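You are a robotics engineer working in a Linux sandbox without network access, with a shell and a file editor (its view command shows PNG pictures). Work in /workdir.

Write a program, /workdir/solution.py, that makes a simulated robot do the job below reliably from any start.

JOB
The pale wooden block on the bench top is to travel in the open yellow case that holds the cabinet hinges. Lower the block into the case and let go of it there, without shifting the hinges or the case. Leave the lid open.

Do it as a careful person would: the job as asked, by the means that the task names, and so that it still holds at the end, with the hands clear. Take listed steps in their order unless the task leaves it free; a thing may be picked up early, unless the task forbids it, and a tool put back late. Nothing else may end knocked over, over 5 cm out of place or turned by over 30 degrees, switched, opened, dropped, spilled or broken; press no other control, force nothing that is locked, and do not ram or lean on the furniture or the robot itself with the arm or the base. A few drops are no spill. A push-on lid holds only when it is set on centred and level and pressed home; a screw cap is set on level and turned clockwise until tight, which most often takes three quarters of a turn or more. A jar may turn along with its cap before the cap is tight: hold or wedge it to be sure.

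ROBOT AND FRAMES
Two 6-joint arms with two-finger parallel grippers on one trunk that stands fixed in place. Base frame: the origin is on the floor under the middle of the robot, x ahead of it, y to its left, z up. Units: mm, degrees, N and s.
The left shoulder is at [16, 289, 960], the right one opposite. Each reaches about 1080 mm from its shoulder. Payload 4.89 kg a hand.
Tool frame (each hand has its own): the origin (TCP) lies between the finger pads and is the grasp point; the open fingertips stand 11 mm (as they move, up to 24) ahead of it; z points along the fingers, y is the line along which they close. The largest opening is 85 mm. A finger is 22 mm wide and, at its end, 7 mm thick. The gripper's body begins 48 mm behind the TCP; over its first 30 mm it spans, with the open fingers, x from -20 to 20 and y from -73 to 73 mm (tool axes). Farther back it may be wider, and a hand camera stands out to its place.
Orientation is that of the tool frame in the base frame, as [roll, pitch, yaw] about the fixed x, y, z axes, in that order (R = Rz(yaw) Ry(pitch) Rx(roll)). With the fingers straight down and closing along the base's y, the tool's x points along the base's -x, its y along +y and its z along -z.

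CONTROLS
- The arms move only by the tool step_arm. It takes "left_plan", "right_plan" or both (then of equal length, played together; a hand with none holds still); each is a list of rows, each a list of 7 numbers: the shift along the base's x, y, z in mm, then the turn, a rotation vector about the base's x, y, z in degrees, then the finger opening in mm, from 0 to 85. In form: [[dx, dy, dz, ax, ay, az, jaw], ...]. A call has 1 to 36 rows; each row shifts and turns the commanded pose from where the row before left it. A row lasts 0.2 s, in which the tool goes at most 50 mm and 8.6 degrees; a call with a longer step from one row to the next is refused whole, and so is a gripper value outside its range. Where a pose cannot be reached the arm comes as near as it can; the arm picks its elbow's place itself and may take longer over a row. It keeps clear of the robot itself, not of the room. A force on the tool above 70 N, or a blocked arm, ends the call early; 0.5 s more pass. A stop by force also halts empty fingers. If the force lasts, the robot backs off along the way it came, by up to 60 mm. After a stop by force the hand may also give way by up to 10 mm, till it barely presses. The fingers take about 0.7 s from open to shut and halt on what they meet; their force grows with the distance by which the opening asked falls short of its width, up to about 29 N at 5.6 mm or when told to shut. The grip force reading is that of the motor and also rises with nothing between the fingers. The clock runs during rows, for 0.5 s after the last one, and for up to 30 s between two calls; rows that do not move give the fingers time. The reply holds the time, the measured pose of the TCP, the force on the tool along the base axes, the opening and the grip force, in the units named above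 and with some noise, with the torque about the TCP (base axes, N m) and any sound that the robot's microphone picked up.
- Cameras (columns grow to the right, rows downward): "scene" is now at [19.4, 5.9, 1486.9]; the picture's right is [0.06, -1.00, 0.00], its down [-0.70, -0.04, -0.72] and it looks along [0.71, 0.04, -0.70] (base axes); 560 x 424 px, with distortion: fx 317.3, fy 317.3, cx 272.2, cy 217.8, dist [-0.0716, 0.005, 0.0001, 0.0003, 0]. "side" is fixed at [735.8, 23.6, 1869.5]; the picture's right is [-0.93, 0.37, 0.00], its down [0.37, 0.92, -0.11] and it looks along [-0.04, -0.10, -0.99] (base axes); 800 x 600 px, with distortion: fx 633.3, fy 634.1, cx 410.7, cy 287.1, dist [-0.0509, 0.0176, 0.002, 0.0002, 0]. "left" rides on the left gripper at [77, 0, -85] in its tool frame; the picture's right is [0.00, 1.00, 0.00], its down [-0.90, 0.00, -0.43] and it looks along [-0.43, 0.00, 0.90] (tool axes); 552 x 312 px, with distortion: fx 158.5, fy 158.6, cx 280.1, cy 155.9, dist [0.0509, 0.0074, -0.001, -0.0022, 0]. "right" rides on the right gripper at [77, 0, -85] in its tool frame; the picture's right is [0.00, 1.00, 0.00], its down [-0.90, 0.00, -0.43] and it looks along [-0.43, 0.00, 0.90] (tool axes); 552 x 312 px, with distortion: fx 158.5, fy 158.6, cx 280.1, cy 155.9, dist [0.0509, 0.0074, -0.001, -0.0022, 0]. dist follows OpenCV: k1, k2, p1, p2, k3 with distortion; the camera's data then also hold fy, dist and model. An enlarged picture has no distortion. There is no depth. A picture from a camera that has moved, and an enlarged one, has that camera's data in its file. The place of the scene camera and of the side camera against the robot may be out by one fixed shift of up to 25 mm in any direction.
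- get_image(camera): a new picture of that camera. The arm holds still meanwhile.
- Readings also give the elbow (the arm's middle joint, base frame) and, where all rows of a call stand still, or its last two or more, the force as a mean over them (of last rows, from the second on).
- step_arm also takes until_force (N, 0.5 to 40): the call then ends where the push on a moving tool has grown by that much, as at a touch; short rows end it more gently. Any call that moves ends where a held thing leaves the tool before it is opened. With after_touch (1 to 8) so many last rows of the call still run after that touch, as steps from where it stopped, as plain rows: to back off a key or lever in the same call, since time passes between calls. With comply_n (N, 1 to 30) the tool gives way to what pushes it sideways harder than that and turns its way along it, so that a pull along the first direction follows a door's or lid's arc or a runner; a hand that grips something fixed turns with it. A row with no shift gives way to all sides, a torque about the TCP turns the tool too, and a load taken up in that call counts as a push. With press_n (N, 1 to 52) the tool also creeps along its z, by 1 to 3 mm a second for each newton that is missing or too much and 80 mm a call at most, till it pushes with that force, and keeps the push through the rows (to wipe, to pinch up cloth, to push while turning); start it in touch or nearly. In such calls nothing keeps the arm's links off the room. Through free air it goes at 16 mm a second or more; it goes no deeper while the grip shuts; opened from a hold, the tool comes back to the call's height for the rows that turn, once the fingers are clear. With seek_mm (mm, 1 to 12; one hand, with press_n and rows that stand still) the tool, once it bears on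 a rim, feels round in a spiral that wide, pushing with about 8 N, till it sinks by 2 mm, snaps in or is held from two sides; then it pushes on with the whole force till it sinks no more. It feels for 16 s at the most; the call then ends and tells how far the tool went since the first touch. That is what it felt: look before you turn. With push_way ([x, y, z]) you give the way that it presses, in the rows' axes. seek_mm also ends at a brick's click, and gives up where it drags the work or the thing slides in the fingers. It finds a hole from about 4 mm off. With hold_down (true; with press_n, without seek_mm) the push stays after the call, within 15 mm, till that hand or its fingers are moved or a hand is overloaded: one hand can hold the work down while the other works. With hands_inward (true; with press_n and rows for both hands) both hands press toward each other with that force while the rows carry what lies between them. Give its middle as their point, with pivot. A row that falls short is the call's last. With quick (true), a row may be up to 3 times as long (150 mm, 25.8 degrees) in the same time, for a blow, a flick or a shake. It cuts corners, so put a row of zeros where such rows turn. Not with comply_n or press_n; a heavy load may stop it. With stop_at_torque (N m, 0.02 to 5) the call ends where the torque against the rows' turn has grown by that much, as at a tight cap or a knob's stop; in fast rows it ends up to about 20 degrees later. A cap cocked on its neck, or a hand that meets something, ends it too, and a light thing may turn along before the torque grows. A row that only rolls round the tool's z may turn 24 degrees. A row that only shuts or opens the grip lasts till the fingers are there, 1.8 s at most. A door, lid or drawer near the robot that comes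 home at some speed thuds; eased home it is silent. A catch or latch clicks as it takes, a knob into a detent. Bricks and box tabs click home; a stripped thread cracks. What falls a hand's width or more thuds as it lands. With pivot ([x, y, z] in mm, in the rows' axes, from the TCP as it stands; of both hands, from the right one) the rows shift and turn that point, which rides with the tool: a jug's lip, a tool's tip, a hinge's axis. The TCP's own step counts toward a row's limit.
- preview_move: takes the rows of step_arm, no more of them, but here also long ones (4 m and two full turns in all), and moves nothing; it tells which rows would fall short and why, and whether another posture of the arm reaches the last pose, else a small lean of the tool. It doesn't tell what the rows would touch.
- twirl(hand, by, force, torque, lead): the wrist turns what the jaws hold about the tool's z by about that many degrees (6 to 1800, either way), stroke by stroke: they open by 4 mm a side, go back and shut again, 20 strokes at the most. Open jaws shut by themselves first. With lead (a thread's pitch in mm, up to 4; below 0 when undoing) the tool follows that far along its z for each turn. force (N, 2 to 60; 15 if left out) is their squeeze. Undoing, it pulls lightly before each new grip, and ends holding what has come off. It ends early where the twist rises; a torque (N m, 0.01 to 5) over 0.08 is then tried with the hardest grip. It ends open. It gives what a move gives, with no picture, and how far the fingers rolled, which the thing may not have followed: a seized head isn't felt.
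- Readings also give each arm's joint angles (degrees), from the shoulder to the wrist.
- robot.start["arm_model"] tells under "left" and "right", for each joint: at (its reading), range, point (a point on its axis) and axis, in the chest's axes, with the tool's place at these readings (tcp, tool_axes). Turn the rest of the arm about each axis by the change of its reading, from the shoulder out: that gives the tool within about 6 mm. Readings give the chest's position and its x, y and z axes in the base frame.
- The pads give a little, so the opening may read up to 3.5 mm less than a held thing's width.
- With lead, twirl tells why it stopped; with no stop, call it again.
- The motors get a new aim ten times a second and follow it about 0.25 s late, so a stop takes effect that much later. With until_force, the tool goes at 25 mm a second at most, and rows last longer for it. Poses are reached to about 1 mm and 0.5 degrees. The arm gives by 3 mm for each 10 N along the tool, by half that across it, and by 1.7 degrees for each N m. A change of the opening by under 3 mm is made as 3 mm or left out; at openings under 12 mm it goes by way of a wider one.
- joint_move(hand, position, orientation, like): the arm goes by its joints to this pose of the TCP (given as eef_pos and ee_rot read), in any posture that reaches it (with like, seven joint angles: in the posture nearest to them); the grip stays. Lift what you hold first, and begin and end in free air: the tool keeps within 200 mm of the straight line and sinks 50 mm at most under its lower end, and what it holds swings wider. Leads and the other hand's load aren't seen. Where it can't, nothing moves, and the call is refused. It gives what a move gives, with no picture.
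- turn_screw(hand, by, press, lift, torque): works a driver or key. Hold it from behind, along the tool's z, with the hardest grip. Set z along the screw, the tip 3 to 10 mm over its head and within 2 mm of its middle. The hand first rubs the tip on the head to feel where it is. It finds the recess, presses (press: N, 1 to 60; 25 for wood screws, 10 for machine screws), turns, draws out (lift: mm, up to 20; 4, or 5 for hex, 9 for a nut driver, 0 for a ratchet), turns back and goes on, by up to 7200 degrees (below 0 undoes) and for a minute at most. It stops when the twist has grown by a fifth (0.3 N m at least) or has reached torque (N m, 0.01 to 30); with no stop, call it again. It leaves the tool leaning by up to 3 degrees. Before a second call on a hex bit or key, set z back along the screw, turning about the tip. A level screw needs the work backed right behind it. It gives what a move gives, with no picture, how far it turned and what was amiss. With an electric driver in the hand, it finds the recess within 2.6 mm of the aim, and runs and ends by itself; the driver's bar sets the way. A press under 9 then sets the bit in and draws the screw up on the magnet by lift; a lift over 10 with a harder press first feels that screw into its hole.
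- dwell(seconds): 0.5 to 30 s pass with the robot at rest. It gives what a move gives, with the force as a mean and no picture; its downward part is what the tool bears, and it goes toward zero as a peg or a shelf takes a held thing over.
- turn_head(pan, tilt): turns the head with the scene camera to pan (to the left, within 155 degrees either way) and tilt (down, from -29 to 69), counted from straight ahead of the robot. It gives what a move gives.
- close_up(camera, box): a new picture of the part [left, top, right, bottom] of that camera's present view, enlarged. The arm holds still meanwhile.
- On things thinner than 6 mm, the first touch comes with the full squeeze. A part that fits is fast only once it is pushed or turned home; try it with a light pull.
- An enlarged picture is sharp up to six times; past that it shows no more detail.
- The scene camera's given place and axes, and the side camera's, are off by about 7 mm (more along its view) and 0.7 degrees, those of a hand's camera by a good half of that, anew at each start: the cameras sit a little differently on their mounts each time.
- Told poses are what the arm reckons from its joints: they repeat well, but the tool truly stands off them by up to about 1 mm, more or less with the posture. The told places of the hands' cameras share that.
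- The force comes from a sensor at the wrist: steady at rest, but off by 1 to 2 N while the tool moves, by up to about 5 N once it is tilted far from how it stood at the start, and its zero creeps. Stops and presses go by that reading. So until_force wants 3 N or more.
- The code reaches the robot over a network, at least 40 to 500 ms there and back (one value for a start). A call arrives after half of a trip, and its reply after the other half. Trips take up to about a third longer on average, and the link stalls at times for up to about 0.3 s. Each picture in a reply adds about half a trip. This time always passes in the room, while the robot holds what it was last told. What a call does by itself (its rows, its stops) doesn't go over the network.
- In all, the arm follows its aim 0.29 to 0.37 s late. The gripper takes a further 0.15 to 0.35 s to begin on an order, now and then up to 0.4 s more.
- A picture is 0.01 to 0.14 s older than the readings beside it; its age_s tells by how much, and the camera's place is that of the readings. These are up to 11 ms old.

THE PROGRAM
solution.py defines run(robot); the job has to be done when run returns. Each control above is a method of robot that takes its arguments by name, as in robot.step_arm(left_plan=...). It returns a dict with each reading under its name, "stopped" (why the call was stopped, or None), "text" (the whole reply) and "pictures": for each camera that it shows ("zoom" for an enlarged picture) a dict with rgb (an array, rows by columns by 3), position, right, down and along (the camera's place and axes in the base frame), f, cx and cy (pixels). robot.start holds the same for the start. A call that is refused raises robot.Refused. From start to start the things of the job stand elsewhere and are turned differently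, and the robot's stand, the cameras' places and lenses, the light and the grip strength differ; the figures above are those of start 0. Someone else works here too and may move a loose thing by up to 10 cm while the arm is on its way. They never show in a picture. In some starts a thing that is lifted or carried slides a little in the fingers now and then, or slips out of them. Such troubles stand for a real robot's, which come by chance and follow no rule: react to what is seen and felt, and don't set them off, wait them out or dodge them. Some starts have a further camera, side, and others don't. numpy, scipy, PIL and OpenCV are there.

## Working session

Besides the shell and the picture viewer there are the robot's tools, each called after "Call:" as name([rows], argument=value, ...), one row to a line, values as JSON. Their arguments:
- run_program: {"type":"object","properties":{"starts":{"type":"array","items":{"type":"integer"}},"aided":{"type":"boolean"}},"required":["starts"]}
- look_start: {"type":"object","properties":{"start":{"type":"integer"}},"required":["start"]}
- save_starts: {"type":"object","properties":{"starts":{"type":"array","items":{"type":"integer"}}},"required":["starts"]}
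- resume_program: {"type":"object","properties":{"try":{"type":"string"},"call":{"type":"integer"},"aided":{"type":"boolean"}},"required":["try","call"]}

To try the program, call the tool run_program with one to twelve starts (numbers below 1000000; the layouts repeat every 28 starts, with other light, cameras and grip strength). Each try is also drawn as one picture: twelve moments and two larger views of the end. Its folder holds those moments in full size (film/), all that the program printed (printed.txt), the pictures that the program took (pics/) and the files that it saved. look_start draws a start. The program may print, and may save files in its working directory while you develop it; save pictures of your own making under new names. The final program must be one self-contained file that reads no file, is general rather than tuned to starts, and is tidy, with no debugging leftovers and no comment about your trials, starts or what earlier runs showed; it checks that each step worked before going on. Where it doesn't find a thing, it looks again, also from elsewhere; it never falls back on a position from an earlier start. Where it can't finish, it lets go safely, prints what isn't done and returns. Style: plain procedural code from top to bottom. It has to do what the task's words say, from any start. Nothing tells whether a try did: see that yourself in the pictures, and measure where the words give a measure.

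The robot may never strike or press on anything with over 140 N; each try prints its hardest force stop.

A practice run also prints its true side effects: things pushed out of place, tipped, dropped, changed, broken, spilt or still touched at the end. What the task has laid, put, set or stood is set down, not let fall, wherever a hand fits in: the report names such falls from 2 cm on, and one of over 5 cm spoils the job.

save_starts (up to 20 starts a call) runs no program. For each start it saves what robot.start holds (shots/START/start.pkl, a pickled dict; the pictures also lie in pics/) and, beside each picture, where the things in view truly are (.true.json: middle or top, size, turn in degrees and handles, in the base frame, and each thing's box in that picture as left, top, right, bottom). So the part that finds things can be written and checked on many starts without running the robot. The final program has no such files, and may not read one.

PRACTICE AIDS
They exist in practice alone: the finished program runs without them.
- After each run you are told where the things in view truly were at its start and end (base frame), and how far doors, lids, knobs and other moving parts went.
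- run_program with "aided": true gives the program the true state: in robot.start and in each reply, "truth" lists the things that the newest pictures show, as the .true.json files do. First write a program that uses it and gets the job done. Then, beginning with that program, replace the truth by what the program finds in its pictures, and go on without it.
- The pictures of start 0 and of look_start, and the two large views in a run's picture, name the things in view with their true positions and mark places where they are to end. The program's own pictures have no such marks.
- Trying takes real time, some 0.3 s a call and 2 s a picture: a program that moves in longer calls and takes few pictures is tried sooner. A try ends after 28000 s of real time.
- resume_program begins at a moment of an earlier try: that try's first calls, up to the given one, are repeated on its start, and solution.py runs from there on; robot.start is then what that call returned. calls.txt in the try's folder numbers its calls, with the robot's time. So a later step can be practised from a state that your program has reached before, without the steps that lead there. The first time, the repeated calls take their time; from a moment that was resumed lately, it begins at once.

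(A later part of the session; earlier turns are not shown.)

Call:
run_program(starts=[28,29,31,32,33,34,35,36])

```text
start 28: the program ran to its end; ended at 58 s after 28 calls; force stops 0; side effects: none; picture: runs/009_start28/film.png
truly, at the start (base frame, mm): cleat block middle [765.0, 166.0, 915.0], turned 68.0 degrees; hinge case top [910.0, -175.0, 885.0], turned -90.0 degrees; hinge case right latch middle [754.0, -288.0, 930.0], turned to 60.0 degrees (shut 0.0, open 60.0); hinge case left latch middle [754.0, -62.0, 930.0], turned to 60.0 degrees (shut 0.0, open 60.0)
truly, at the end (base frame, mm): cleat block middle [863.0, -130.0, 920.0], turned 90.0 degrees; hinge case top [910.0, -175.0, 885.0], turned -90.0 degrees; vise handle middle [595.0, 450.0, 942.0], turned to 0.0 degrees (shut 0.0, open 2700.0)
truly, parts that move: hinge case right latch turns from 0 (shut) to 60 (open) degrees: 60 at the start, 60 to 60 on the way, 60 at the end; hinge case left latch turns from 0 (shut) to 60 (open) degrees: 60 at the start, 60 to 60 on the way, 60 at the end; vise handle turns from 0 (shut) to 2700 (open) degrees: 0 at the start, 0 to 0 on the way, 0 at the end; hinge case lid turns from 0 (shut) to 100 (open) degrees: 100 at the start, 100 to 100 on the way, 100 at the end; sander pad turns from 0 (shut) to 360 (open) degrees: 0 at the start, 0 to 0 on the way, 0 at the end; vise jaw slides from 0 (shut) to 45 (open) mm: 0 at the start, 0 to 0 on the way, 0 at the end
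Done: the block stands in the case, beside the hinges.

start 29: the program ran to its end; ended at 63 s after 30 calls; force stops 0; side effects: none; picture: runs/009_start29/film.png
truly, at the start (base frame, mm): cleat block middle [697.0, 85.0, 915.0], turned 5.0 degrees; hinge case top [812.0, -200.0, 885.0], turned -90.0 degrees; hinge case right latch middle [656.0, -313.0, 930.0], turned to 60.0 degrees (shut 0.0, open 60.0); hinge case left latch middle [656.0, -87.0, 930.0], turned to 60.0 degrees (shut 0.0, open 60.0)
truly, at the end (base frame, mm): cleat block middle [756.0, -185.0, 920.0], turned 90.0 degrees; hinge case top [812.0, -200.0, 885.0], turned -90.0 degrees; vise handle middle [545.0, 500.0, 942.0], turned to 0.0 degrees (shut 0.0, open 2700.0); vise jaw middle [678.0, 500.0, 953.0], slid to 0.0 (shut 0.0, open 45.0)
truly, parts that move: hinge case right latch turns from 0 (shut) to 60 (open) degrees: 60 at the start, 60 to 60 on the way, 60 at the end; hinge case left latch turns from 0 (shut) to 60 (open) degrees: 60 at the start, 60 to 60 on the way, 60 at the end; vise handle turns from 0 (shut) to 2700 (open) degrees: 0 at the start, 0 to 0 on the way, 0 at the end; vise jaw slides from 0 (shut) to 45 (open) mm: 0 at the start, 0 to 0 on the way, 0 at the end; hinge case lid turns from 0 (shut) to 100 (open) degrees: 100 at the start, 100 to 100 on the way, 100 at the end; palm sander switch turns from -24 (shut) to 24 (open) degrees: -24 at the start, -24 to -24 on the way, -24 at the end; sander pad turns from 0 (shut) to 360 (open) degrees: 0 at the start, 0 to 0 on the way, 0 at the end
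Done: the block stands in the case, beside the hinges.

start 31: the program ran to its end; ended at 68 s after 28 calls; force stops 0; side effects: none; picture: runs/009_start31/film.png
truly, at the start (base frame, mm): cleat block middle [924.0, 355.0, 915.0], turned 104.0 degrees; hinge case top [960.0, -33.0, 885.0], turned -90.0 degrees; vise handle middle [645.0, 550.0, 942.0], turned to 0.0 degrees (shut 0.0, open 2700.0)
truly, at the end (base frame, mm): cleat block middle [912.0, -2.0, 920.0], turned 89.0 degrees; hinge case top [960.0, -33.0, 885.0], turned -90.0 degrees; vise handle middle [645.0, 550.0, 942.0], turned to 0.0 degrees (shut 0.0, open 2700.0)
truly, parts that move: vise handle turns from 0 (shut) to 2700 (open) degrees: 0 at the start, 0 to 0 on the way, 0 at the end; hinge case left latch turns from 0 (shut) to 60 (open) degrees: 60 at the start, 60 to 60 on the way, 60 at the end; hinge case lid turns from 0 (shut) to 100 (open) degrees: 100 at the start, 100 to 100 on the way, 100 at the end; palm sander switch turns from -24 (shut) to 24 (open) degrees: -24 at the start, -24 to -24 on the way, -24 at the end; hinge case right latch turns from 0 (shut) to 60 (open) degrees: 60 at the start, 60 to 60 on the way, 60 at the end; sander pad turns from 0 (shut) to 360 (open) degrees: 0 at the start, 0 to 0 on the way, 0 at the end; vise jaw slides from 0 (shut) to 45 (open) mm: 0 at the start, 0 to 0 on the way, 0 at the end
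Done: the block stands in the case, beside the hinges.

start 32: the program ran to its end; ended at 55 s after 26 calls; force stops 0; side effects: none; picture: runs/009_start32/film.png
truly, at the start (base frame, mm): cleat block middle [736.0, 294.0, 915.0], turned -56.0 degrees; hinge case top [860.0, -11.0, 885.0], turned -90.0 degrees; vise handle middle [545.0, 550.0, 942.0], turned to 0.0 degrees (shut 0.0, open 2700.0); vise jaw middle [678.0, 550.0, 953.0], slid to 0.0 (shut 0.0, open 45.0); hinge case right latch middle [704.0, -124.0, 930.0], turned to 60.0 degrees (shut 0.0, open 60.0); hinge case left latch middle [704.0, 102.0, 930.0], turned to 60.0 degrees (shut 0.0, open 60.0)
truly, at the end (base frame, mm): cleat block middle [736.0, 294.0, 915.0], turned -56.0 degrees; hinge case top [860.0, -11.0, 885.0], turned -90.0 degrees; vise handle middle [545.0, 550.0, 942.0], turned to 0.0 degrees (shut 0.0, open 2700.0); vise jaw middle [678.0, 550.0, 953.0], slid to 0.0 (shut 0.0, open 45.0)
truly, parts that move: vise handle turns from 0 (shut) to 2700 (open) degrees: 0 at the start, 0 to 0 on the way, 0 at the end; vise jaw slides from 0 (shut) to 45 (open) mm: 0 at the start, 0 to 0 on the way, 0 at the end; hinge case right latch turns from 0 (shut) to 60 (open) degrees: 60 at the start, 60 to 60 on the way, 60 at the end; hinge case left latch turns from 0 (shut) to 60 (open) degrees: 60 at the start, 60 to 60 on the way, 60 at the end; hinge case lid turns from 0 (shut) to 100 (open) degrees: 100 at the start, 100 to 100 on the way, 100 at the end; palm sander switch turns from -24 (shut) to 24 (open) degrees: -24 at the start, -24 to -24 on the way, -24 at the end; sander pad turns from 0 (shut) to 360 (open) degrees: 0 at the start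, 0 to 0 on the way, 0 at the end; nailer safety nose slides from 0 (shut) to 5 (open) mm: -0 at the start, -0 to -0 on the way, -0 at the end
Not done: the block wasn't found.

start 33: the program ran to its end; ended at 148 s after 53 calls; force stops 0; side effects: none; picture: runs/009_start33/film.png
truly, at the start (base frame, mm): cleat block middle [933.0, 255.0, 915.0], turned -136.0 degrees; hinge case top [960.0, -110.0, 885.0], turned -90.0 degrees; vise handle middle [645.0, 500.0, 942.0], turned to 0.0 degrees (shut 0.0, open 2700.0)
truly, at the end (base frame, mm): cleat block middle [914.0, -140.0, 920.0], turned -91.0 degrees; hinge case top [960.0, -110.0, 885.0], turned -90.0 degrees; vise handle middle [645.0, 500.0, 942.0], turned to 0.0 degrees (shut 0.0, open 2700.0)
truly, parts that move: vise handle turns from 0 (shut) to 2700 (open) degrees: 0 at the start, 0 to 0 on the way, 0 at the end; hinge case left latch turns from 0 (shut) to 60 (open) degrees: 60 at the start, 60 to 60 on the way, 60 at the end; hinge case lid turns from 0 (shut) to 100 (open) degrees: 100 at the start, 100 to 100 on the way, 100 at the end; palm sander switch turns from -24 (shut) to 24 (open) degrees: -24 at the start, -24 to -24 on the way, -24 at the end; hinge case right latch turns from 0 (shut) to 60 (open) degrees: 60 at the start, 60 to 60 on the way, 60 at the end; sander pad turns from 0 (shut) to 360 (open) degrees: 0 at the start, 0 to 0 on the way, 0 at the end; vise jaw slides from 0 (shut) to 45 (open) mm: 0 at the start, 0 to 0 on the way, 0 at the end
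Done: the block stands in the case, beside the hinges.

start 34: the program ran to its end; ended at 67 s after 29 calls; force stops 0; side effects: none; picture: runs/009_start34/film.png
truly, at the start (base frame, mm): cleat block middle [915.0, 323.0, 915.0], turned 87.0 degrees; hinge case top [910.0, -77.0, 885.0], turned -90.0 degrees; vise handle middle [595.0, 500.0, 942.0], turned to 0.0 degrees (shut 0.0, open 2700.0); hinge case left latch middle [754.0, 36.0, 930.0], turned to 60.0 degrees (shut 0.0, open 60.0); vise jaw middle [728.0, 500.0, 953.0], slid to 0.0 (shut 0.0, open 45.0)
truly, at the end (base frame, mm): cleat block middle [861.0, -49.0, 920.0], turned 90.0 degrees; hinge case top [910.0, -77.0, 885.0], turned -90.0 degrees; vise handle middle [595.0, 500.0, 942.0], turned to 0.0 degrees (shut 0.0, open 2700.0)
truly, parts that move: vise handle turns from 0 (shut) to 2700 (open) degrees: 0 at the start, 0 to 0 on the way, 0 at the end; hinge case left latch turns from 0 (shut) to 60 (open) degrees: 60 at the start, 60 to 60 on the way, 60 at the end; vise jaw slides from 0 (shut) to 45 (open) mm: 0 at the start, 0 to 0 on the way, 0 at the end; hinge case lid turns from 0 (shut) to 100 (open) degrees: 100 at the start, 100 to 100 on the way, 100 at the end; palm sander switch turns from -24 (shut) to 24 (open) degrees: -24 at the start, -24 to -24 on the way, -24 at the end; hinge case right latch turns from 0 (shut) to 60 (open) degrees: 60 at the start, 60 to 60 on the way, 60 at the end; sander pad turns from 0 (shut) to 360 (open) degrees: 0 at the start, 0 to 0 on the way, 0 at the end
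Done: the block stands in the case, beside the hinges.

start 35: the program ran to its end; ended at 117 s after 47 calls; force stops 0; side effects: none; picture: runs/009_start35/film.png
truly, at the start (base frame, mm): cleat block middle [882.0, 267.0, 915.0], turned 83.0 degrees; hinge case top [874.0, -250.0, 885.0], turned -90.0 degrees; vise handle middle [595.0, 450.0, 942.0], turned to 0.0 degrees (shut 0.0, open 2700.0); hinge case right latch middle [718.0, -363.0, 930.0], turned to 60.0 degrees (shut 0.0, open 60.0); hinge case left latch middle [718.0, -137.0, 930.0], turned to 60.0 degrees (shut 0.0, open 60.0)
truly, at the end (base frame, mm): cleat block middle [819.0, -279.0, 920.0], turned -91.0 degrees; hinge case top [874.0, -250.0, 885.0], turned -90.0 degrees; vise handle middle [595.0, 450.0, 942.0], turned to 0.0 degrees (shut 0.0, open 2700.0)
truly, parts that move: vise handle turns from 0 (shut) to 2700 (open) degrees: 0 at the start, 0 to 0 on the way, 0 at the end; hinge case right latch turns from 0 (shut) to 60 (open) degrees: 60 at the start, 60 to 60 on the way, 60 at the end; hinge case left latch turns from 0 (shut) to 60 (open) degrees: 60 at the start, 60 to 60 on the way, 60 at the end; hinge case lid turns from 0 (shut) to 100 (open) degrees: 100 at the start, 100 to 100 on the way, 100 at the end; palm sander switch turns from -24 (shut) to 24 (open) degrees: -24 at the start, -24 to -24 on the way, -24 at the end; sander pad turns from 0 (shut) to 360 (open) degrees: 0 at the start, 0 to 0 on the way, 0 at the end; vise jaw slides from 0 (shut) to 45 (open) mm: 0 at the start, 0 to 0 on the way, 0 at the end; nailer safety nose slides from 0 (shut) to 5 (open) mm: -0 at the start, -0 to -0 on the way, -0 at the end
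Done: the block stands in the case, beside the hinges.

start 36: the program ran to its end; ended at 63 s after 30 calls; force stops 0; side effects: none; picture: runs/009_start36/film.png
truly, at the start (base frame, mm): cleat block middle [783.0, 254.0, 915.0], turned -142.0 degrees; hinge case top [910.0, -38.0, 885.0], turned -90.0 degrees; hinge case right latch middle [754.0, -151.0, 930.0], turned to 60.0 degrees (shut 0.0, open 60.0)
truly, at the end (base frame, mm): cleat block middle [859.0, -7.0, 920.0], turned -90.0 degrees; hinge case top [910.0, -38.0, 885.0], turned -90.0 degrees; vise handle middle [595.0, 500.0, 942.0], turned to 0.0 degrees (shut 0.0, open 2700.0)
truly, parts that move: hinge case right latch turns from 0 (shut) to 60 (open) degrees: 60 at the start, 60 to 60 on the way, 60 at the end; vise handle turns from 0 (shut) to 2700 (open) degrees: 0 at the start, 0 to 0 on the way, 0 at the end; hinge case left latch turns from 0 (shut) to 60 (open) degrees: 60 at the start, 60 to 60 on the way, 60 at the end; hinge case lid turns from 0 (shut) to 100 (open) degrees: 100 at the start, 100 to 100 on the way, 100 at the end; palm sander switch turns from -24 (shut) to 24 (open) degrees: -24 at the start, -24 to -24 on the way, -24 at the end; sander pad turns from 0 (shut) to 360 (open) degrees: 0 at the start, 0 to 0 on the way, 0 at the end; vise jaw slides from 0 (shut) to 45 (open) mm: 0 at the start, 0 to 0 on the way, 0 at the end
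Done: the block stands in the case, beside the hinges.
```

```bash
cd /workdir && ls runs | tail -20 && cat dev/log.py && python3 dev/log.py q '009_start32*'
```

```text
003_start11
004_start11
005_start24
006_start17
006_start2
006_start26
006_start9
007_start17
008_start17
008_start2
008_start26
008_start9
009_start28
009_start29
009_start31
009_start32
009_start33
009_start34
009_start35
009_start36
import sys,glob
for r in sys.argv[2:]:
  for d in sorted(glob.glob(f'/workdir/runs/{r}')):
    L=open(d+'/log.txt').read().split('\n');print('==',d.split('/')[-1])
    if sys.argv[1]=='q': L=[l for l in L if not l.startswith(('play','stance')) or 'STOP' in l or 'SHORT' in l or 'sound' in l]
    elif sys.argv[1]!='a': a,b=map(int,sys.argv[1].split(':'));L=L[a:b]
    import re
    print('\n'.join(re.sub(r'STOP stopped in row (\d+) \(\w+ hand\): the force on the tool changed.*','TOUCH',l)[:200] for l in L))
== 009_start32
case [880. -11.] [859.8 -12. 922.5 0.3 0. 0. ] 0.66 hinges 2211 [-24.]
head error [-19. -1. -9.]
head fits [732. 291. 915. 127.5 0. 0. ] 0.50 [717. 80. 915. 171. 0. 0.] 0.33
above [732. 291.] [727. 300.5 915. 120.5 0. 0. ] on edge 0.46
above [740. 300.] [728.5 300. 915. 122. 0. 0. ] on edge 0.46
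above [740. -50.] [ 835. -198. 915. 7. 0. 0.] on edge 0.43
above [ 740. -450.] [ 737. -605.5 915. 88.5 0. 0. ] on edge 0.33
above [960. 300.] [880. 192.5 915. 152. 0. 0. ] on edge 0.33
above [960. -50.] [1099. -219. 960. 106. 0. 0.] on end 0.41
above [ 960. -450.] [1089. -556. 899. 90. 0. 0.] flat 0.40
```

```bash
cd /workdir && cat dev/p1_vision.py
```

```text
"""Put the pale wooden block into the open yellow case, beside the hinges.

Lengths are in mm and angles in degrees, in the base frame.
A box's pose is [x, y, z, yaw, pitch, roll] of its middle.
A hand's pose is [x, y, z, heading, tilt, lean] of its TCP: the heading is the way that its camera
side faces, the tilt swings the fingers that way and the lean swings them sideways.
A grip is a hand's pose in the frame of the block that it holds.
"""
import cv2
import numpy as np
from scipy import ndimage
from scipy.spatial.transform import Rotation

BENCH_Z = 880.0
CASE = np.array([240.0, 340.0, 85.0])
LID = np.array([235.0, 330.0, 10.0])
LID_ON_CASE = np.array([148.0, 0.0, 160.0])
WALL = 10.0
FLOOR_Z = BENCH_Z + 5
RIM_Z = BENCH_Z + CASE[2]
BLOCK = {"on edge": np.array([160.0, 38.0, 70.0]),
         "flat": np.array([160.0, 70.0, 38.0]),
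         "on end": np.array([70.0, 38.0, 160.0])}

SIDE = {"left": 1, "right": -1}
# The block is held across its width, 9 mm in from a face. Unless it is on edge, it is held at a
# slant, from which a quarter turn takes it from flat to on end, and from on end to on edge.
GRIPS = {"on edge": np.array([[0, 0, 26, 0, tilt, 0] for tilt in range(0, 50, 5)], float),
         "flat": np.array([[0, 0, 10, 0, 45, 0]], float),
         "on end": np.array([[-26, 0, 0, 0, 50, 0]], float)}
MAX_TILT = 43.0
CLEAR_OF_BLOCK = 45.0
CLEAR_OF_RIM = 115.0
CARRY_Z = 1060.0
SPARE_LENGTH = 4.0
ATTEMPTS = 10
MAP_X, MAP_Y, MAP_CELL = np.arange(480.0, 1250.0, 10.0), np.arange(-800.0, 800.0, 10.0), 10.0
# Corners of the open gripper, its camera and the wrist, in the tool frame.
HAND_SHAPE = np.array([[x, y * side, z] for side in (-1, 0, 1) for x, y, z in [
    (-11, 42, 18), (11, 42, 18), (-14, 66, -33), (14, 66, -33), (-20, 72, -75), (20, 72, -75),
    (-57, 22, -90), (-40, 38, -115), (40, 38, -115), (62, 16, -88), (96, 16, -88),
    (-42, 40, -160), (42, 40, -160), (-55, 55, -215), (55, 55, -215)]], float)


# ---------------------------------------------------------------- geometry

def grid(*axes):
    """Every combination of the given values, one to a row."""
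    return np.stack(np.meshgrid(*axes, indexing="ij"), -1).reshape(-1, len(axes)).astype(float)


def span(half, step):
    """Values from -half to half that include zero."""
    return step * np.arange(-(half // step), half // step + 1)


def box_axes(poses):
    """Rotation matrices of box poses."""
    angles = np.asarray(poses)[..., [3, 5, 4]] * [1, 1, -1]
    return Rotation.from_euler("ZXY", angles, degrees=True).as_matrix()


def tool_axes(poses):
    """Rotation matrices of hand poses."""
    return box_axes(poses) * [1, -1, -1]


def shifted(poses, x=0.0, y=0.0, z=0.0, yaw=0.0, pitch=0.0):
    """Poses moved along their own level axes and turned."""
    poses = np.array(poses, float)
    cos, sin = np.cos(np.radians(poses[..., 3])), np.sin(np.radians(poses[..., 3]))
    change = np.broadcast_arrays(x * cos - y * sin, x * sin + y * cos, z, yaw, pitch, 0.0)
    return poses + np.stack(change, -1)


def local(pose, points):
    """Points in the frame of a box's pose."""
    return (np.asarray(points)[..., :3] - pose[:3]) @ box_axes(pose)


def hand_for(blocks, grips):
    """Hand poses that bring a held block to the given upright poses."""
    x, y, z, _, tilt, _ = np.moveaxis(grips, -1, 0)
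    return shifted(blocks, x, y, z, pitch=tilt)


def block_in(pose, grips):
    """The poses of a block that a hand at this pose holds with these grips."""
    blocks = shifted(pose, pitch=-grips[..., 4])
    blocks[..., :3] -= np.einsum("...ij,...j->...i", box_axes(blocks), grips[..., :3])
    return blocks


def half_turn(angle):
    """An angle between undirected lines, from -90 to 90."""
    return (angle + 90) % 180 - 90


def project(picture, points):
    """Pixels of points, and whether the picture covers them."""
    rays = points - picture["position"]
    depth = rays @ picture["along"]
    x = rays @ picture["right"] / np.maximum(depth, 1.0)
    y = rays @ picture["down"] / np.maximum(depth, 1.0)
    k1, k2, p1, p2, k3 = picture.get("dist", np.zeros(5))
    r2 = np.minimum(x * x + y * y, 5.0)
    gain = 1 + r2 * (k1 + r2 * (k2 + r2 * k3))
    u = picture["cx"] + picture["f"] * (x * gain + 2 * p1 * x * y + p2 * (r2 + 2 * x * x))
    v = picture["cy"] + picture.get("fy", picture["f"]) * (y * gain + 2 * p2 * x * y + p1 * (r2 + 2 * y * y))
    rows, columns = picture["rgb"].shape[:2]
    covered = (depth > 20) & (r2 < 5) & (u > 1) & (u < columns - 2) & (v > 1) & (v < rows - 2)
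    return np.stack([u, v], -1), covered


def sample(image, pixels):
    """An image's interpolated values at pixels."""
    flat = pixels.reshape(-1, 2).astype(np.float32)
    table = np.pad(flat, ((0, -len(flat) % 1024), (0, 0))).reshape(-1, 1024, 2)
    values = cv2.remap(image, table, None, cv2.INTER_LINEAR, borderMode=cv2.BORDER_REPLICATE)
    return values.reshape((-1,) + image.shape[2:])[:len(flat)].reshape(pixels.shape[:-1] + image.shape[2:])


# ---------------------------------------------------------------- seeing

def prepare(picture, opening=None):
    """Add Lab colours to a picture, and for each pixel the height up to which the gripper hides things."""
    lab = cv2.cvtColor(picture["rgb"].astype(np.float32) / 255, cv2.COLOR_RGB2Lab)
    v, u = np.indices(lab.shape[:2])
    x, y = (u - picture["cx"]) / picture["f"], (v - picture["cy"]) / picture["f"]
    palm = fingers = np.zeros(x.shape, bool)
    if opening is not None:
        palm = y > 0.57
        fingers = (np.abs(x) > opening / 280) & (y > np.maximum(0.09, 0.65 * np.abs(x) - opening / 400 - 0.04))
    top = np.float32(picture["position"][2])
    return dict(picture, lab=lab, hidden=top * (palm | fingers), hidden_by_palm=top * palm)


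def without_box(picture, pose, size):
    """The picture with what lies behind a box marked as hidden."""
    corners = pose[:3] + grid(*[[-length / 2 - 5, length / 2 + 5] for length in size]) @ box_axes(pose).T
    hull = cv2.convexHull(project(picture, corners)[0].astype(np.int32))
    box = cv2.fillConvexPoly(np.zeros_like(picture["hidden"]), hull, corners[:, 2].max())
    return dict(picture, hidden=np.maximum(picture["hidden"], box))


def in_sight(picture, points):
    """Pixels of points, and whether the picture shows them."""
    pixels, covered = project(picture, points)
    return pixels, covered & (sample(picture["hidden"], pixels) < points[..., 2])


def outline(picture, image, poses, size, gap, count):
    """Image values just inside and outside the outlines of boxes, by pose, edge and point, with weights."""
    axes = box_axes(poses)
    eye = np.einsum("nij,ni->nj", axes, picture["position"] - poses[:, :3])
    edges, on_outline = [], []
    for along, a, b in grid([0, 1, 2], [-1, 1], [-1, 1]).astype(int):
        i, j = (along + 1) % 3, (along + 2) % 3
        edge = np.zeros((count, 3))
        edge[:, along], edge[:, i], edge[:, j] = np.linspace(-0.8, 0.8, count), a, b
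        edges.append(edge * size / 2)
        on_outline.append((a * eye[:, i] > size[i] / 2) != (b * eye[:, j] > size[j] / 2))
    on_outline = np.stack(on_outline, 1)
    chosen = np.argsort(~on_outline, axis=1, kind="stable")[:, :6]
    points = np.array(edges)[chosen] @ axes.transpose(0, 2, 1)[:, None] + poses[:, None, None, :3]
    pixels, seen = in_sight(picture, points)
    normal = np.gradient(pixels, axis=2)[..., ::-1] * [1, -1]
    normal /= np.linalg.norm(normal, axis=-1, keepdims=True) + 1e-9
    middle = project(picture, poses[:, None, None, :3])[0]
    normal *= gap * np.sign(np.sum(normal * (pixels - middle), -1, keepdims=True))
    weight = seen & np.take_along_axis(on_outline, chosen, 1)[..., None]
    return sample(image, pixels - normal), sample(image, pixels + normal), weight.astype(np.float32)


def climb(score, pose, steps, rounds):
    """Improve a pose by trying every mix of the steps around it, halving them where none helps."""
    mixes = grid(*[[0, -1, 1]] * len(steps))
    for _ in range(12 * rounds):
        trials = pose + mixes @ steps
        scores = score(trials)
        best = int(np.argmax(scores))
        pose = trials[best]
        if best == 0:
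            steps, rounds = steps / 2, rounds - 1
        if rounds == 0:
            break
    return pose, float(scores[best])


def level_steps(shift, turn):
    """Steps for climb that keep a box level."""
    return np.diag([shift, shift, 0.0, turn, 0.0, 0.0])[[0, 1, 3]]


def bench_colour(picture, middle):
    """The usual Lab colour of the bench around a place."""
    pixels, covered = project(picture, grid(middle[0] + span(150, 10), middle[1] + span(350, 10), [BENCH_Z]))
    colours = sample(picture["lab"], pixels[covered]) if covered.any() else picture["lab"].reshape(-1, 3)
    woody = (colours[:, 2] > 6) & (colours[:, 2] < 38) & (colours[:, 0] > 0.6 * np.percentile(colours[:, 0], 80))
    return np.median(colours[woody] if woody.any() else colours, 0)


def block_scorer(picture, size, bench, gap, count):
    """A function that tells, from 0 to 1, how well poses fit a box that is yellower than the bench."""
    image = cv2.GaussianBlur(picture["lab"], (0, 0), 0.45 * gap)
    case_yellow = 0.7 * bench[2] + 25

    def score(poses):
        inner, outer, weight = outline(picture, image, poses, size, gap, count)
        yellow, beyond = inner[..., 2], outer[..., 2]
        step = np.where(beyond > case_yellow, 0.4 * (beyond - yellow), yellow - np.maximum(beyond, bench[2] - 4))
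        step += 0.15 * np.minimum(np.abs(inner[..., 0] - outer[..., 0]), 30)
        wooden = np.clip((yellow - bench[2] + 8) / 8, 0, 1) * np.clip((case_yellow + 6 - yellow) / 6, 0, 1)
        support = step / (np.abs(step) + 4) * wooden
        edge_weight = weight.mean(2)
        edge_support = np.maximum((support * weight).mean(2) / (edge_weight + 1e-6), 0)
        return ((np.sqrt(edge_support) * edge_weight).sum(1) / np.maximum(edge_weight.sum(1), 3.0)) ** 2

    return score


def find_block(picture, places, stance):
    """The best pose for the block with its foot near one of the places, and its score."""
    size = BLOCK[stance]
    places = places + [0, 0, size[2] / 2]
    pixels, covered = project(picture, places)
    if not covered.any():
        return None, 0.0
    bench = bench_colour(picture, places[covered].mean(0))
    yellowness = sample(cv2.GaussianBlur(picture["lab"][..., 2], (0, 0), 1.5), pixels)
    places = places[covered & (yellowness >= min(bench[2], yellowness[covered].max()))]
    scale = picture["f"] / np.median((places - picture["position"]) @ picture["along"])
    rough = block_scorer(picture, size, bench, max(1.5, 6 * scale), 4)
    fine = block_scorer(picture, size, bench, max(1.6, 3 * scale), 12)
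    yaws = np.arange(0, 180, 6)
    scores = np.array([rough(np.c_[places, np.tile([yaw, 0, 0], (len(places), 1))]) for yaw in yaws])
    poses = np.c_[places, yaws[scores.argmax(0)], np.zeros((len(places), 2))]
    scores = scores.max(0)
    fits = []
    for _ in range(8):
        pose = poses[np.argmax(scores)]
        scores[np.linalg.norm(places - pose[:3], axis=1) < 15] = -1
        pose = climb(rough, pose, level_steps(3, 3), 1)[0]
        fits.append(climb(fine, pose, level_steps(2, 2), 3))
    return max(fits, key=lambda fit: fit[1])


def yellow_map(picture):
    """How much each pixel has of the case's yellow, from 0 to 1."""
    return np.clip((cv2.GaussianBlur(picture["lab"][..., 2], (0, 0), 0.7) - 22) / 26, 0, 1)


def spot_case(picture):
    """A rough pose of the case, from where the largest yellow patch meets the bench."""
    yellowness = cv2.GaussianBlur(picture["lab"][..., 2], (0, 0), 0.7)
    limit = 0.7 * bench_colour(picture, [850, 0])[2] + 22
    patches, count = ndimage.label(ndimage.binary_closing(yellowness > limit, iterations=2))
    if count == 0:
        return None
    patch = patches == 1 + np.argmax(np.bincount(patches.ravel())[1:])
    places = grid(np.arange(500, 1300, 8), span(900, 8), [BENCH_Z])
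    pixels, covered = project(picture, places)
    places = places[covered & (sample(patch.astype(np.float32), pixels) > 0.5)]
    if len(places) < 300:
        return None
    front = np.percentile(places[:, 0], 2)
    side = np.median(places[places[:, 0] < front + 100, 1])
    return np.array([front + CASE[0] / 2, side, BENCH_Z + CASE[2] / 2, 0, 0, 0])


def case_scorer(picture, gap, count, with_lid):
    """A function that tells, from 0 to 1, how well poses fit the yellow case in the picture."""
    image = cv2.GaussianBlur(yellow_map(picture), (0, 0), 0.45 * gap)

    def score(poses):
        parts = [(poses, CASE)] + [(shifted(poses, *LID_ON_CASE, pitch=80), LID)] * with_lid
        outlines = [outline(picture, image, boxes, size, gap, count) for boxes, size in parts]
        inner, outer, weight = np.concatenate(outlines, axis=2)
        return (np.maximum(inner - outer, 0) * weight).sum((1, 2)) / np.maximum(weight.sum((1, 2)), 1.5 * count)

    return score


def find_case(picture, guess, shift, turn):
    """The best pose of the case within a shift and a turn of the guess, and its score.

    Its height is left free in the fit, to take up the camera's error along its view.
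    """
    scale = picture["f"] / np.linalg.norm(guess[:3] - picture["position"])
    rough = case_scorer(picture, max(2.0, 8 * scale), 10, False)
    poses = guess + grid(span(shift, 8), span(shift, 8), [0], span(turn, 3), [0], [0])
    pose = climb(rough, poses[np.argmax(rough(poses))], level_steps(4, 1.5), 2)[0]
    pose, score = climb(case_scorer(picture, 2.5, 30, False), pose, np.diag([2, 2, 2, 0.8, 0, 0])[:4], 4)
    return np.r_[pose[:2], guess[2], pose[3:]], score


def camera_error(picture, case):
    """The shift of a far camera that makes its picture agree with the case's known pose."""
    rough = case_scorer(picture, 3.0, 10, True)
    poses = case + grid(span(64, 8), span(56, 8), span(32, 8), [0], [0], [0])
    pose = climb(case_scorer(picture, 2.0, 20, True), poses[np.argmax(rough(poses))], 4 * np.eye(6)[:3], 3)[0]
    return case[:3] - pose[:3]


def find_hinges(picture, case):
    """Points of the hinges, in the case's frame: what is grey on its floor and, unlike glare, has sharp edges."""
    xs, ys = span(CASE[0] / 2 - 20, 2), span(CASE[1] / 2 - 20, 2)
    points = grid(xs, ys, [FLOOR_Z + 6 - case[2]])
    pixels, seen = in_sight(picture, case[:3] + points @ box_axes(case).T)
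    eye = local(case, picture["position"])
    at_rim = points + (eye - points) * (CASE[2] / 2 - points[0, 2]) / (eye[2] - points[0, 2])
    seen &= np.all(np.abs(at_rim[:, :2]) < CASE[:2] / 2 - 20, 1)
    if not seen.any():
        return points[:0]
    seen = seen.reshape(len(xs), len(ys))
    light, _, yellow = sample(picture["lab"], pixels).T.reshape(3, *seen.shape)
    yellow = ndimage.gaussian_filter(yellow, 0.8)
    grey = seen & (yellow < 0.7 * ndimage.grey_closing(yellow * seen, size=21) - 2)
    sharpness = ndimage.gaussian_gradient_magnitude(light, 0.8)
    edges = sharpness > max(0.2 * np.percentile(sharpness[seen], 99), 2.5 * np.median(sharpness[seen]))
    patches = ndimage.label(ndimage.binary_opening(grey) & ndimage.binary_dilation(edges, iterations=2))[0].ravel()
    return points[(patches > 0) & (np.bincount(patches)[patches] > 80)]


def contrast_scorer(picture, size, gap):
    """A function that tells, from 0 to 1, how well poses fit a box that differs from whatever lies behind it."""
    image = cv2.GaussianBlur(picture["lab"], (0, 0), max(0.45 * gap, 0.6))

    def score(poses):
        inner, outer, weight = outline(picture, image, poses, size, gap, 40)
        contrast = np.linalg.norm((inner - outer) * np.float32([0.6, 1, 1]), axis=-1)
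        edge_weight = weight.mean(2)
        support = (contrast / (contrast + 12) * weight).mean(2) / (edge_weight + 1e-6)
        return ((np.sqrt(support) * edge_weight).sum(1) / np.maximum(edge_weight.sum(1), 1.0)) ** 2

    return score


def fit_grip(picture, pose, size, grip, steps):
    """The grip of the hand at this pose, within six of each step from the given one, and its score."""
    picture = dict(picture, hidden=picture["hidden_by_palm"])
    rough, fine = contrast_scorer(picture, size, 2.2), contrast_scorer(picture, size, 1.0)
    grips = grip + grid(*[span(6, 1)] * len(steps)) @ steps
    best = grips[np.argmax(rough(block_in(pose, grips)))]
    return climb(lambda trials: fine(block_in(pose, trials)), best, steps / 2, 3)


def fit_nearby(picture, guess, size, reach):
    """The best level pose of a box within reach of a guess, and its score."""
    x, y, yaw = grid(span(reach, 2), span(reach, 2), span(4, 2)).T
    poses = shifted(guess, x, y, yaw=yaw)
    best = poses[np.argmax(contrast_scorer(picture, size, 1.8)(poses))]
    return climb(contrast_scorer(picture, size, 1.0), best, level_steps(1, 1), 2)


def obstacle_heights(views, case):
    """How high things reach over each cell of the bench: the space that no picture shows to be clear."""
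    levels = np.arange(BENCH_Z + 10, BENCH_Z + 190, 15)
    points = grid(MAP_X, MAP_Y, levels)
    filled, clear = np.zeros(len(points), bool), np.zeros(len(points), bool)
    for picture, slack in views:
        bench = bench_colour(picture, case)
        lab = cv2.GaussianBlur(picture["lab"], (0, 0), 1.0)
        tint = lab[..., 2] / (lab[..., 0] + 16) - bench[2] / (bench[0] + 16)
        foreign = ((tint < -0.07) & (lab[..., 0] < 0.75 * bench[0])) | (lab[..., 2] < bench[2] - 23)
        foreign = ndimage.binary_closing(ndimage.binary_opening(foreign), iterations=3)
        foreign = ndimage.binary_dilation(ndimage.binary_fill_holes(foreign), iterations=slack)
        pixels, seen = in_sight(picture, points)
        hit = sample(foreign.astype(np.float32), pixels) > 0.5
        filled |= seen & hit
        clear |= seen & ~hit
    filled, clear = (cells.reshape(len(MAP_X), len(MAP_Y), len(levels)) for cells in (filled, clear))
    standing = filled & ~clear & ~clear[..., :1]
    heights = ndimage.grey_opening(np.where(standing, levels, BENCH_Z).max(2), size=2)
    cells = local(case, grid(MAP_X, MAP_Y, [0])).reshape(len(MAP_X), len(MAP_Y), 3)
    beside, behind = np.abs(cells[..., 1]) < CASE[1] / 2 + 3, cells[..., 0] - CASE[0] / 2
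    heights[beside & (behind > -CASE[0] - 55) & (behind < 0)] = RIM_Z
    heights[beside & (behind >= 0) & (behind < 70)] = RIM_Z + LID[0] + 15
    heights = ndimage.grey_dilation(heights, size=3)
    heights[0] = BENCH_Z
    return heights
```

```bash
cd /workdir && cat dev/p2_plan.py
```

```text
# ---------------------------------------------------------------- planning

def arm_geometry(start, hand):
    """The lengths that decide an arm's reach, from its joint model."""
    model, chest = start["arm_model"][hand], np.array(start["chest position"])
    points, axes = np.array(model["point"]), np.array(model["axis"])
    links = points[[3, 4]] - points[[1, 3]]
    return {"base": chest + points[0] @ np.array(start["chest axes"]),
            "length": np.linalg.norm(np.cross(links, axes[1]), axis=1).sum(),
            "offset": (points[5] - points[0]) @ axes[1],
            "wrist": abs((points[6] - points[5]) @ axes[5]),
            "tool": abs((np.array(model["tcp"]) - points[5]) @ axes[6])}


def posture(arm, poses):
    """For hand poses: the arm's bearing, its spare length, and the last joint's angle from its dead end."""
    axes = tool_axes(poses)
    wrist = poses[..., :3] - arm["tool"] * axes[..., 2] - arm["base"]
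    radius = np.maximum(np.hypot(wrist[..., 0], wrist[..., 1]), abs(arm["offset"]))
    bearing = np.arctan2(wrist[..., 1], wrist[..., 0]) - np.arcsin(arm["offset"] / radius)
    across = np.stack([-np.sin(bearing), np.cos(bearing), 0 * bearing], -1)
    outward = np.cross(axes[..., 2], across)
    outward /= np.linalg.norm(outward, axis=-1, keepdims=True)
    spare = arm["length"] - np.linalg.norm(np.cross(wrist - arm["wrist"] * outward, across), axis=-1)
    roll = np.degrees(np.arctan2(np.sum(outward * axes[..., 1], -1), np.sum(outward * axes[..., 0], -1))) % 360
    return np.degrees(bearing), spare, roll


def reachable(arm, poses, spare_length=SPARE_LENGTH):
    """Whether the arm reaches the poses with the elbow still bent and the last joint within its range."""
    _, spare, roll = posture(arm, poses)
    return (spare > spare_length) & (np.abs(roll - 180) < 173)


def unwound(arm, pose):
    """The same hand pose with its heading counted as the last joint turns."""
    bearing, _, roll = posture(arm, pose)
    return shifted(pose, yaw=360 * np.round((bearing + roll - pose[3]) / 360))


def drawn_in(arm, poses, by=0.0):
    """The poses, drawn toward the shoulder by so much, and on until the arm is long enough."""
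    poses = np.array(poses, float)
    way = arm["base"][:2] - poses[..., :2]
    poses[..., :2] += by * way
    for _ in range(4):
        poses[..., :2] += np.maximum(SPARE_LENGTH - posture(arm, poses)[1], 0)[..., None] * way
    return poses


def raised(arm, pose, by):
    """The pose lifted, and leaned as little as keeps it within reach."""
    poses = shifted(pose, z=by) + np.outer(sorted(span(12, 2), key=abs), [0, 0, 0, 0, 0, 1])
    spare = posture(arm, poses)[1]
    return poses[np.argmax(np.minimum(spare, 2 * SPARE_LENGTH))]


def overlap(heights, poses, points, axes=tool_axes):
    """For each pose, how deep the points that ride on it lie in obstacles."""
    placed = points @ np.swapaxes(axes(poses), -1, -2) + poses[..., None, :3]
    i = np.clip(np.round((placed[..., 0] - MAP_X[0]) / MAP_CELL).astype(int), 0, len(MAP_X) - 1)
    j = np.clip(np.round((placed[..., 1] - MAP_Y[0]) / MAP_CELL).astype(int), 0, len(MAP_Y) - 1)
    return np.maximum(heights[i, j] + 8 - placed[..., 2], 0).max(-1)


def box_shape(size):
    """Points all over a box, in its own frame."""
    return grid(*[np.linspace(-length / 2, length / 2, 2 + int(length // 45)) for length in size])


def route(arm, heights, start, goal, shape):
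    """Poses from start to goal that stay within reach and clear of obstacles."""
    start, goal = unwound(arm, start), unwound(arm, goal)
    corners = [[start, goal]]
    for height, back_first, back_last in grid([CARRY_Z - 50, CARRY_Z, CARRY_Z + 70, CARRY_Z + 130], [0, 70, 140], [0, 70]):
        first, last = (shifted(pose, z=max(height - pose[2], 0)) for pose in (start, goal))
        corners.append([start, drawn_in(arm, first, back_first), drawn_in(arm, last, back_last), goal])
    routes = [drawn_in(arm, np.concatenate([np.linspace(a, b, 24) for a, b in zip(way, way[1:])])) for way in corners]

    def cost(poses):
        length = np.linalg.norm(np.diff(poses[:, :3], axis=0), axis=1).sum()
        return length + 8 * overlap(heights, poses, shape).sum() + 2000 * np.sum(~reachable(arm, poses, 2.0))

    return np.r_[[start], min(routes, key=cost)]


def seat_in_case(world, hand, grip, spare_length=2.0):
    """The block's place between the front wall and the hinges for this hand and grip, or None if there is none."""
    arm, hinges = world["arms"][hand], world["hinges"]
    size, tilt = BLOCK["on edge"], abs(grip[4])
    nearest = -CASE[0] / 2 + WALL + np.interp(tilt, [0, 20, 30, 40], [35, 42, 50, 52])
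    for along in (30, 45, 58):
        middle = SIDE[hand] * along
        beside = np.sort(hinges[np.abs(hinges[:, 1] - middle) < size[0] / 2 + 15, 0])
        room = (beside[15] if len(beside) > 15 else np.inf) - size[1] / 2 - nearest
        block = shifted(world["case"], nearest + np.clip(room / 2, 5, 12), middle,
                        FLOOR_Z + size[2] / 2 - world["case"][2], yaw=-90 * SIDE[hand])
        pose = hand_for(block, grip)
        poses = np.array([pose, raised(arm, pose, CLEAR_OF_RIM)])
        if tilt < MAX_TILT and room > 0 and reachable(arm, poses, spare_length).all():
            return block
    return None


def seating_costs(world, hand, stance):
    """For each grip of a stance, how hard it is for this hand to go on to the case with it."""
    arm, costs = world["arms"][hand], np.zeros(len(GRIPS[stance]))
    for index, grip in enumerate(GRIPS[stance] if stance == "on edge" else []):
        seat = seat_in_case(world, hand, grip, 10.0)
        if seat is None:
            costs[index] = 80
        else:
            costs[index] = np.clip(-0.3 * posture(arm, shifted(hand_for(seat, grip), z=CLEAR_OF_RIM + 20))[1], 0, 30)
    return costs


def can_stand(world, hand, poses):
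    """Whether the hand reaches poses at the bench and can rise straight from them."""
    arm = world["arms"][hand]
    return reachable(arm, poses) & reachable(arm, shifted(poses, z=CLEAR_OF_BLOCK))


def choose_grasp(world, block, stance):
    """The best hand, pose and grip for taking the block; None if it is out of reach."""
    best, lowest = None, np.inf
    turn, skew, lean, choice = grid([0, 180], [0, -7, 7], span(18, 6), range(len(GRIPS[stance]))).T
    choice = choice.astype(int)
    grips = GRIPS[stance][choice]
    poses = hand_for(shifted(block, yaw=turn + skew), grips)
    poses[:, 5] = lean
    shared = 0.3 * np.abs(grips[:, 4] - 15) + 3 * np.abs(skew) + 8 * np.abs(lean)
    shared += 4 * overlap(world["heights"], poses, HAND_SHAPE)
    for hand in SIDE:
        cost = shared + seating_costs(world, hand, stance)[choice]
        now = hand_pose(world, hand)
        cost += 0.02 * np.linalg.norm(poses[:, :3] - now[:3], axis=1) - 4 * np.cos(np.radians(poses[:, 3] - now[3]))
        for pose in world["failed"]:
            alike = (np.cos(np.radians(poses[:, 3] - pose[3])) > 0) & np.all(np.abs(poses - pose)[:, 4:] < [12, 3], 1)
            cost += 90 * (alike & (np.linalg.norm(poses[:, :3] - pose[:3], axis=1) < 25))
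        cost[~can_stand(world, hand, poses)] = np.inf
        index = np.argmin(cost)
        if cost[index] < lowest:
            best, lowest = (hand, poses[index], grips[index]), cost[index]
    return best


def choose_rest(world, load, shunned):
    """A pose for the held block on free bench, from where one of the hands can take it on; None if there is none."""
    hand, size, case, heights = load["hand"], load["size"], world["case"], world["heights"]
    stance = next(name for name in BLOCK if BLOCK[name][2] == size[2])
    blocks = grid(case[0] + np.arange(-80, 50, 20), case[1] + span(560, 20), [BENCH_Z + size[2] / 2],
                  np.arange(0, 360, 15), [0], [0])
    poses = hand_for(blocks, load["grip"])
    free = can_stand(world, hand, poses) & (overlap(heights, blocks, box_shape(size + [30, 30, -20]), box_axes) == 0)
    for place in shunned:
        free &= np.linalg.norm(blocks[:, :2] - place[:2], axis=1) > 70
    blocks, poses = blocks[free], poses[free]
    if not len(blocks):
        return None
    onward = np.full(len(blocks), 500.0)
    for other in SIDE:
        for grip, seating in zip(GRIPS[stance], seating_costs(world, other, stance)):
            for turn in (0, 180) if size[1] == BLOCK[stance][1] else (90, 270):
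                grasps = hand_for(shifted(blocks, yaw=turn), grip)
                _, spare, roll = posture(world["arms"][other], shifted(grasps, z=CLEAR_OF_BLOCK))
                cost = 2 * seating + 0.3 * grip[4] + 4 * overlap(heights, grasps, HAND_SHAPE * [1.2, 1.2, 1])
                cost += 2 * np.maximum(20 - spare, 0) + 2 * np.maximum(np.abs(roll - 180) - 160, 0)
                onward = np.where(can_stand(world, other, grasps), np.minimum(onward, cost), onward)
    distance = np.linalg.norm(poses[:, :2] - hand_pose(world, hand)[:2], axis=1)
    return blocks[np.argmin(onward + 4 * overlap(heights, poses, HAND_SHAPE * [1.2, 1.2, 1]) + 0.05 * distance)]
```

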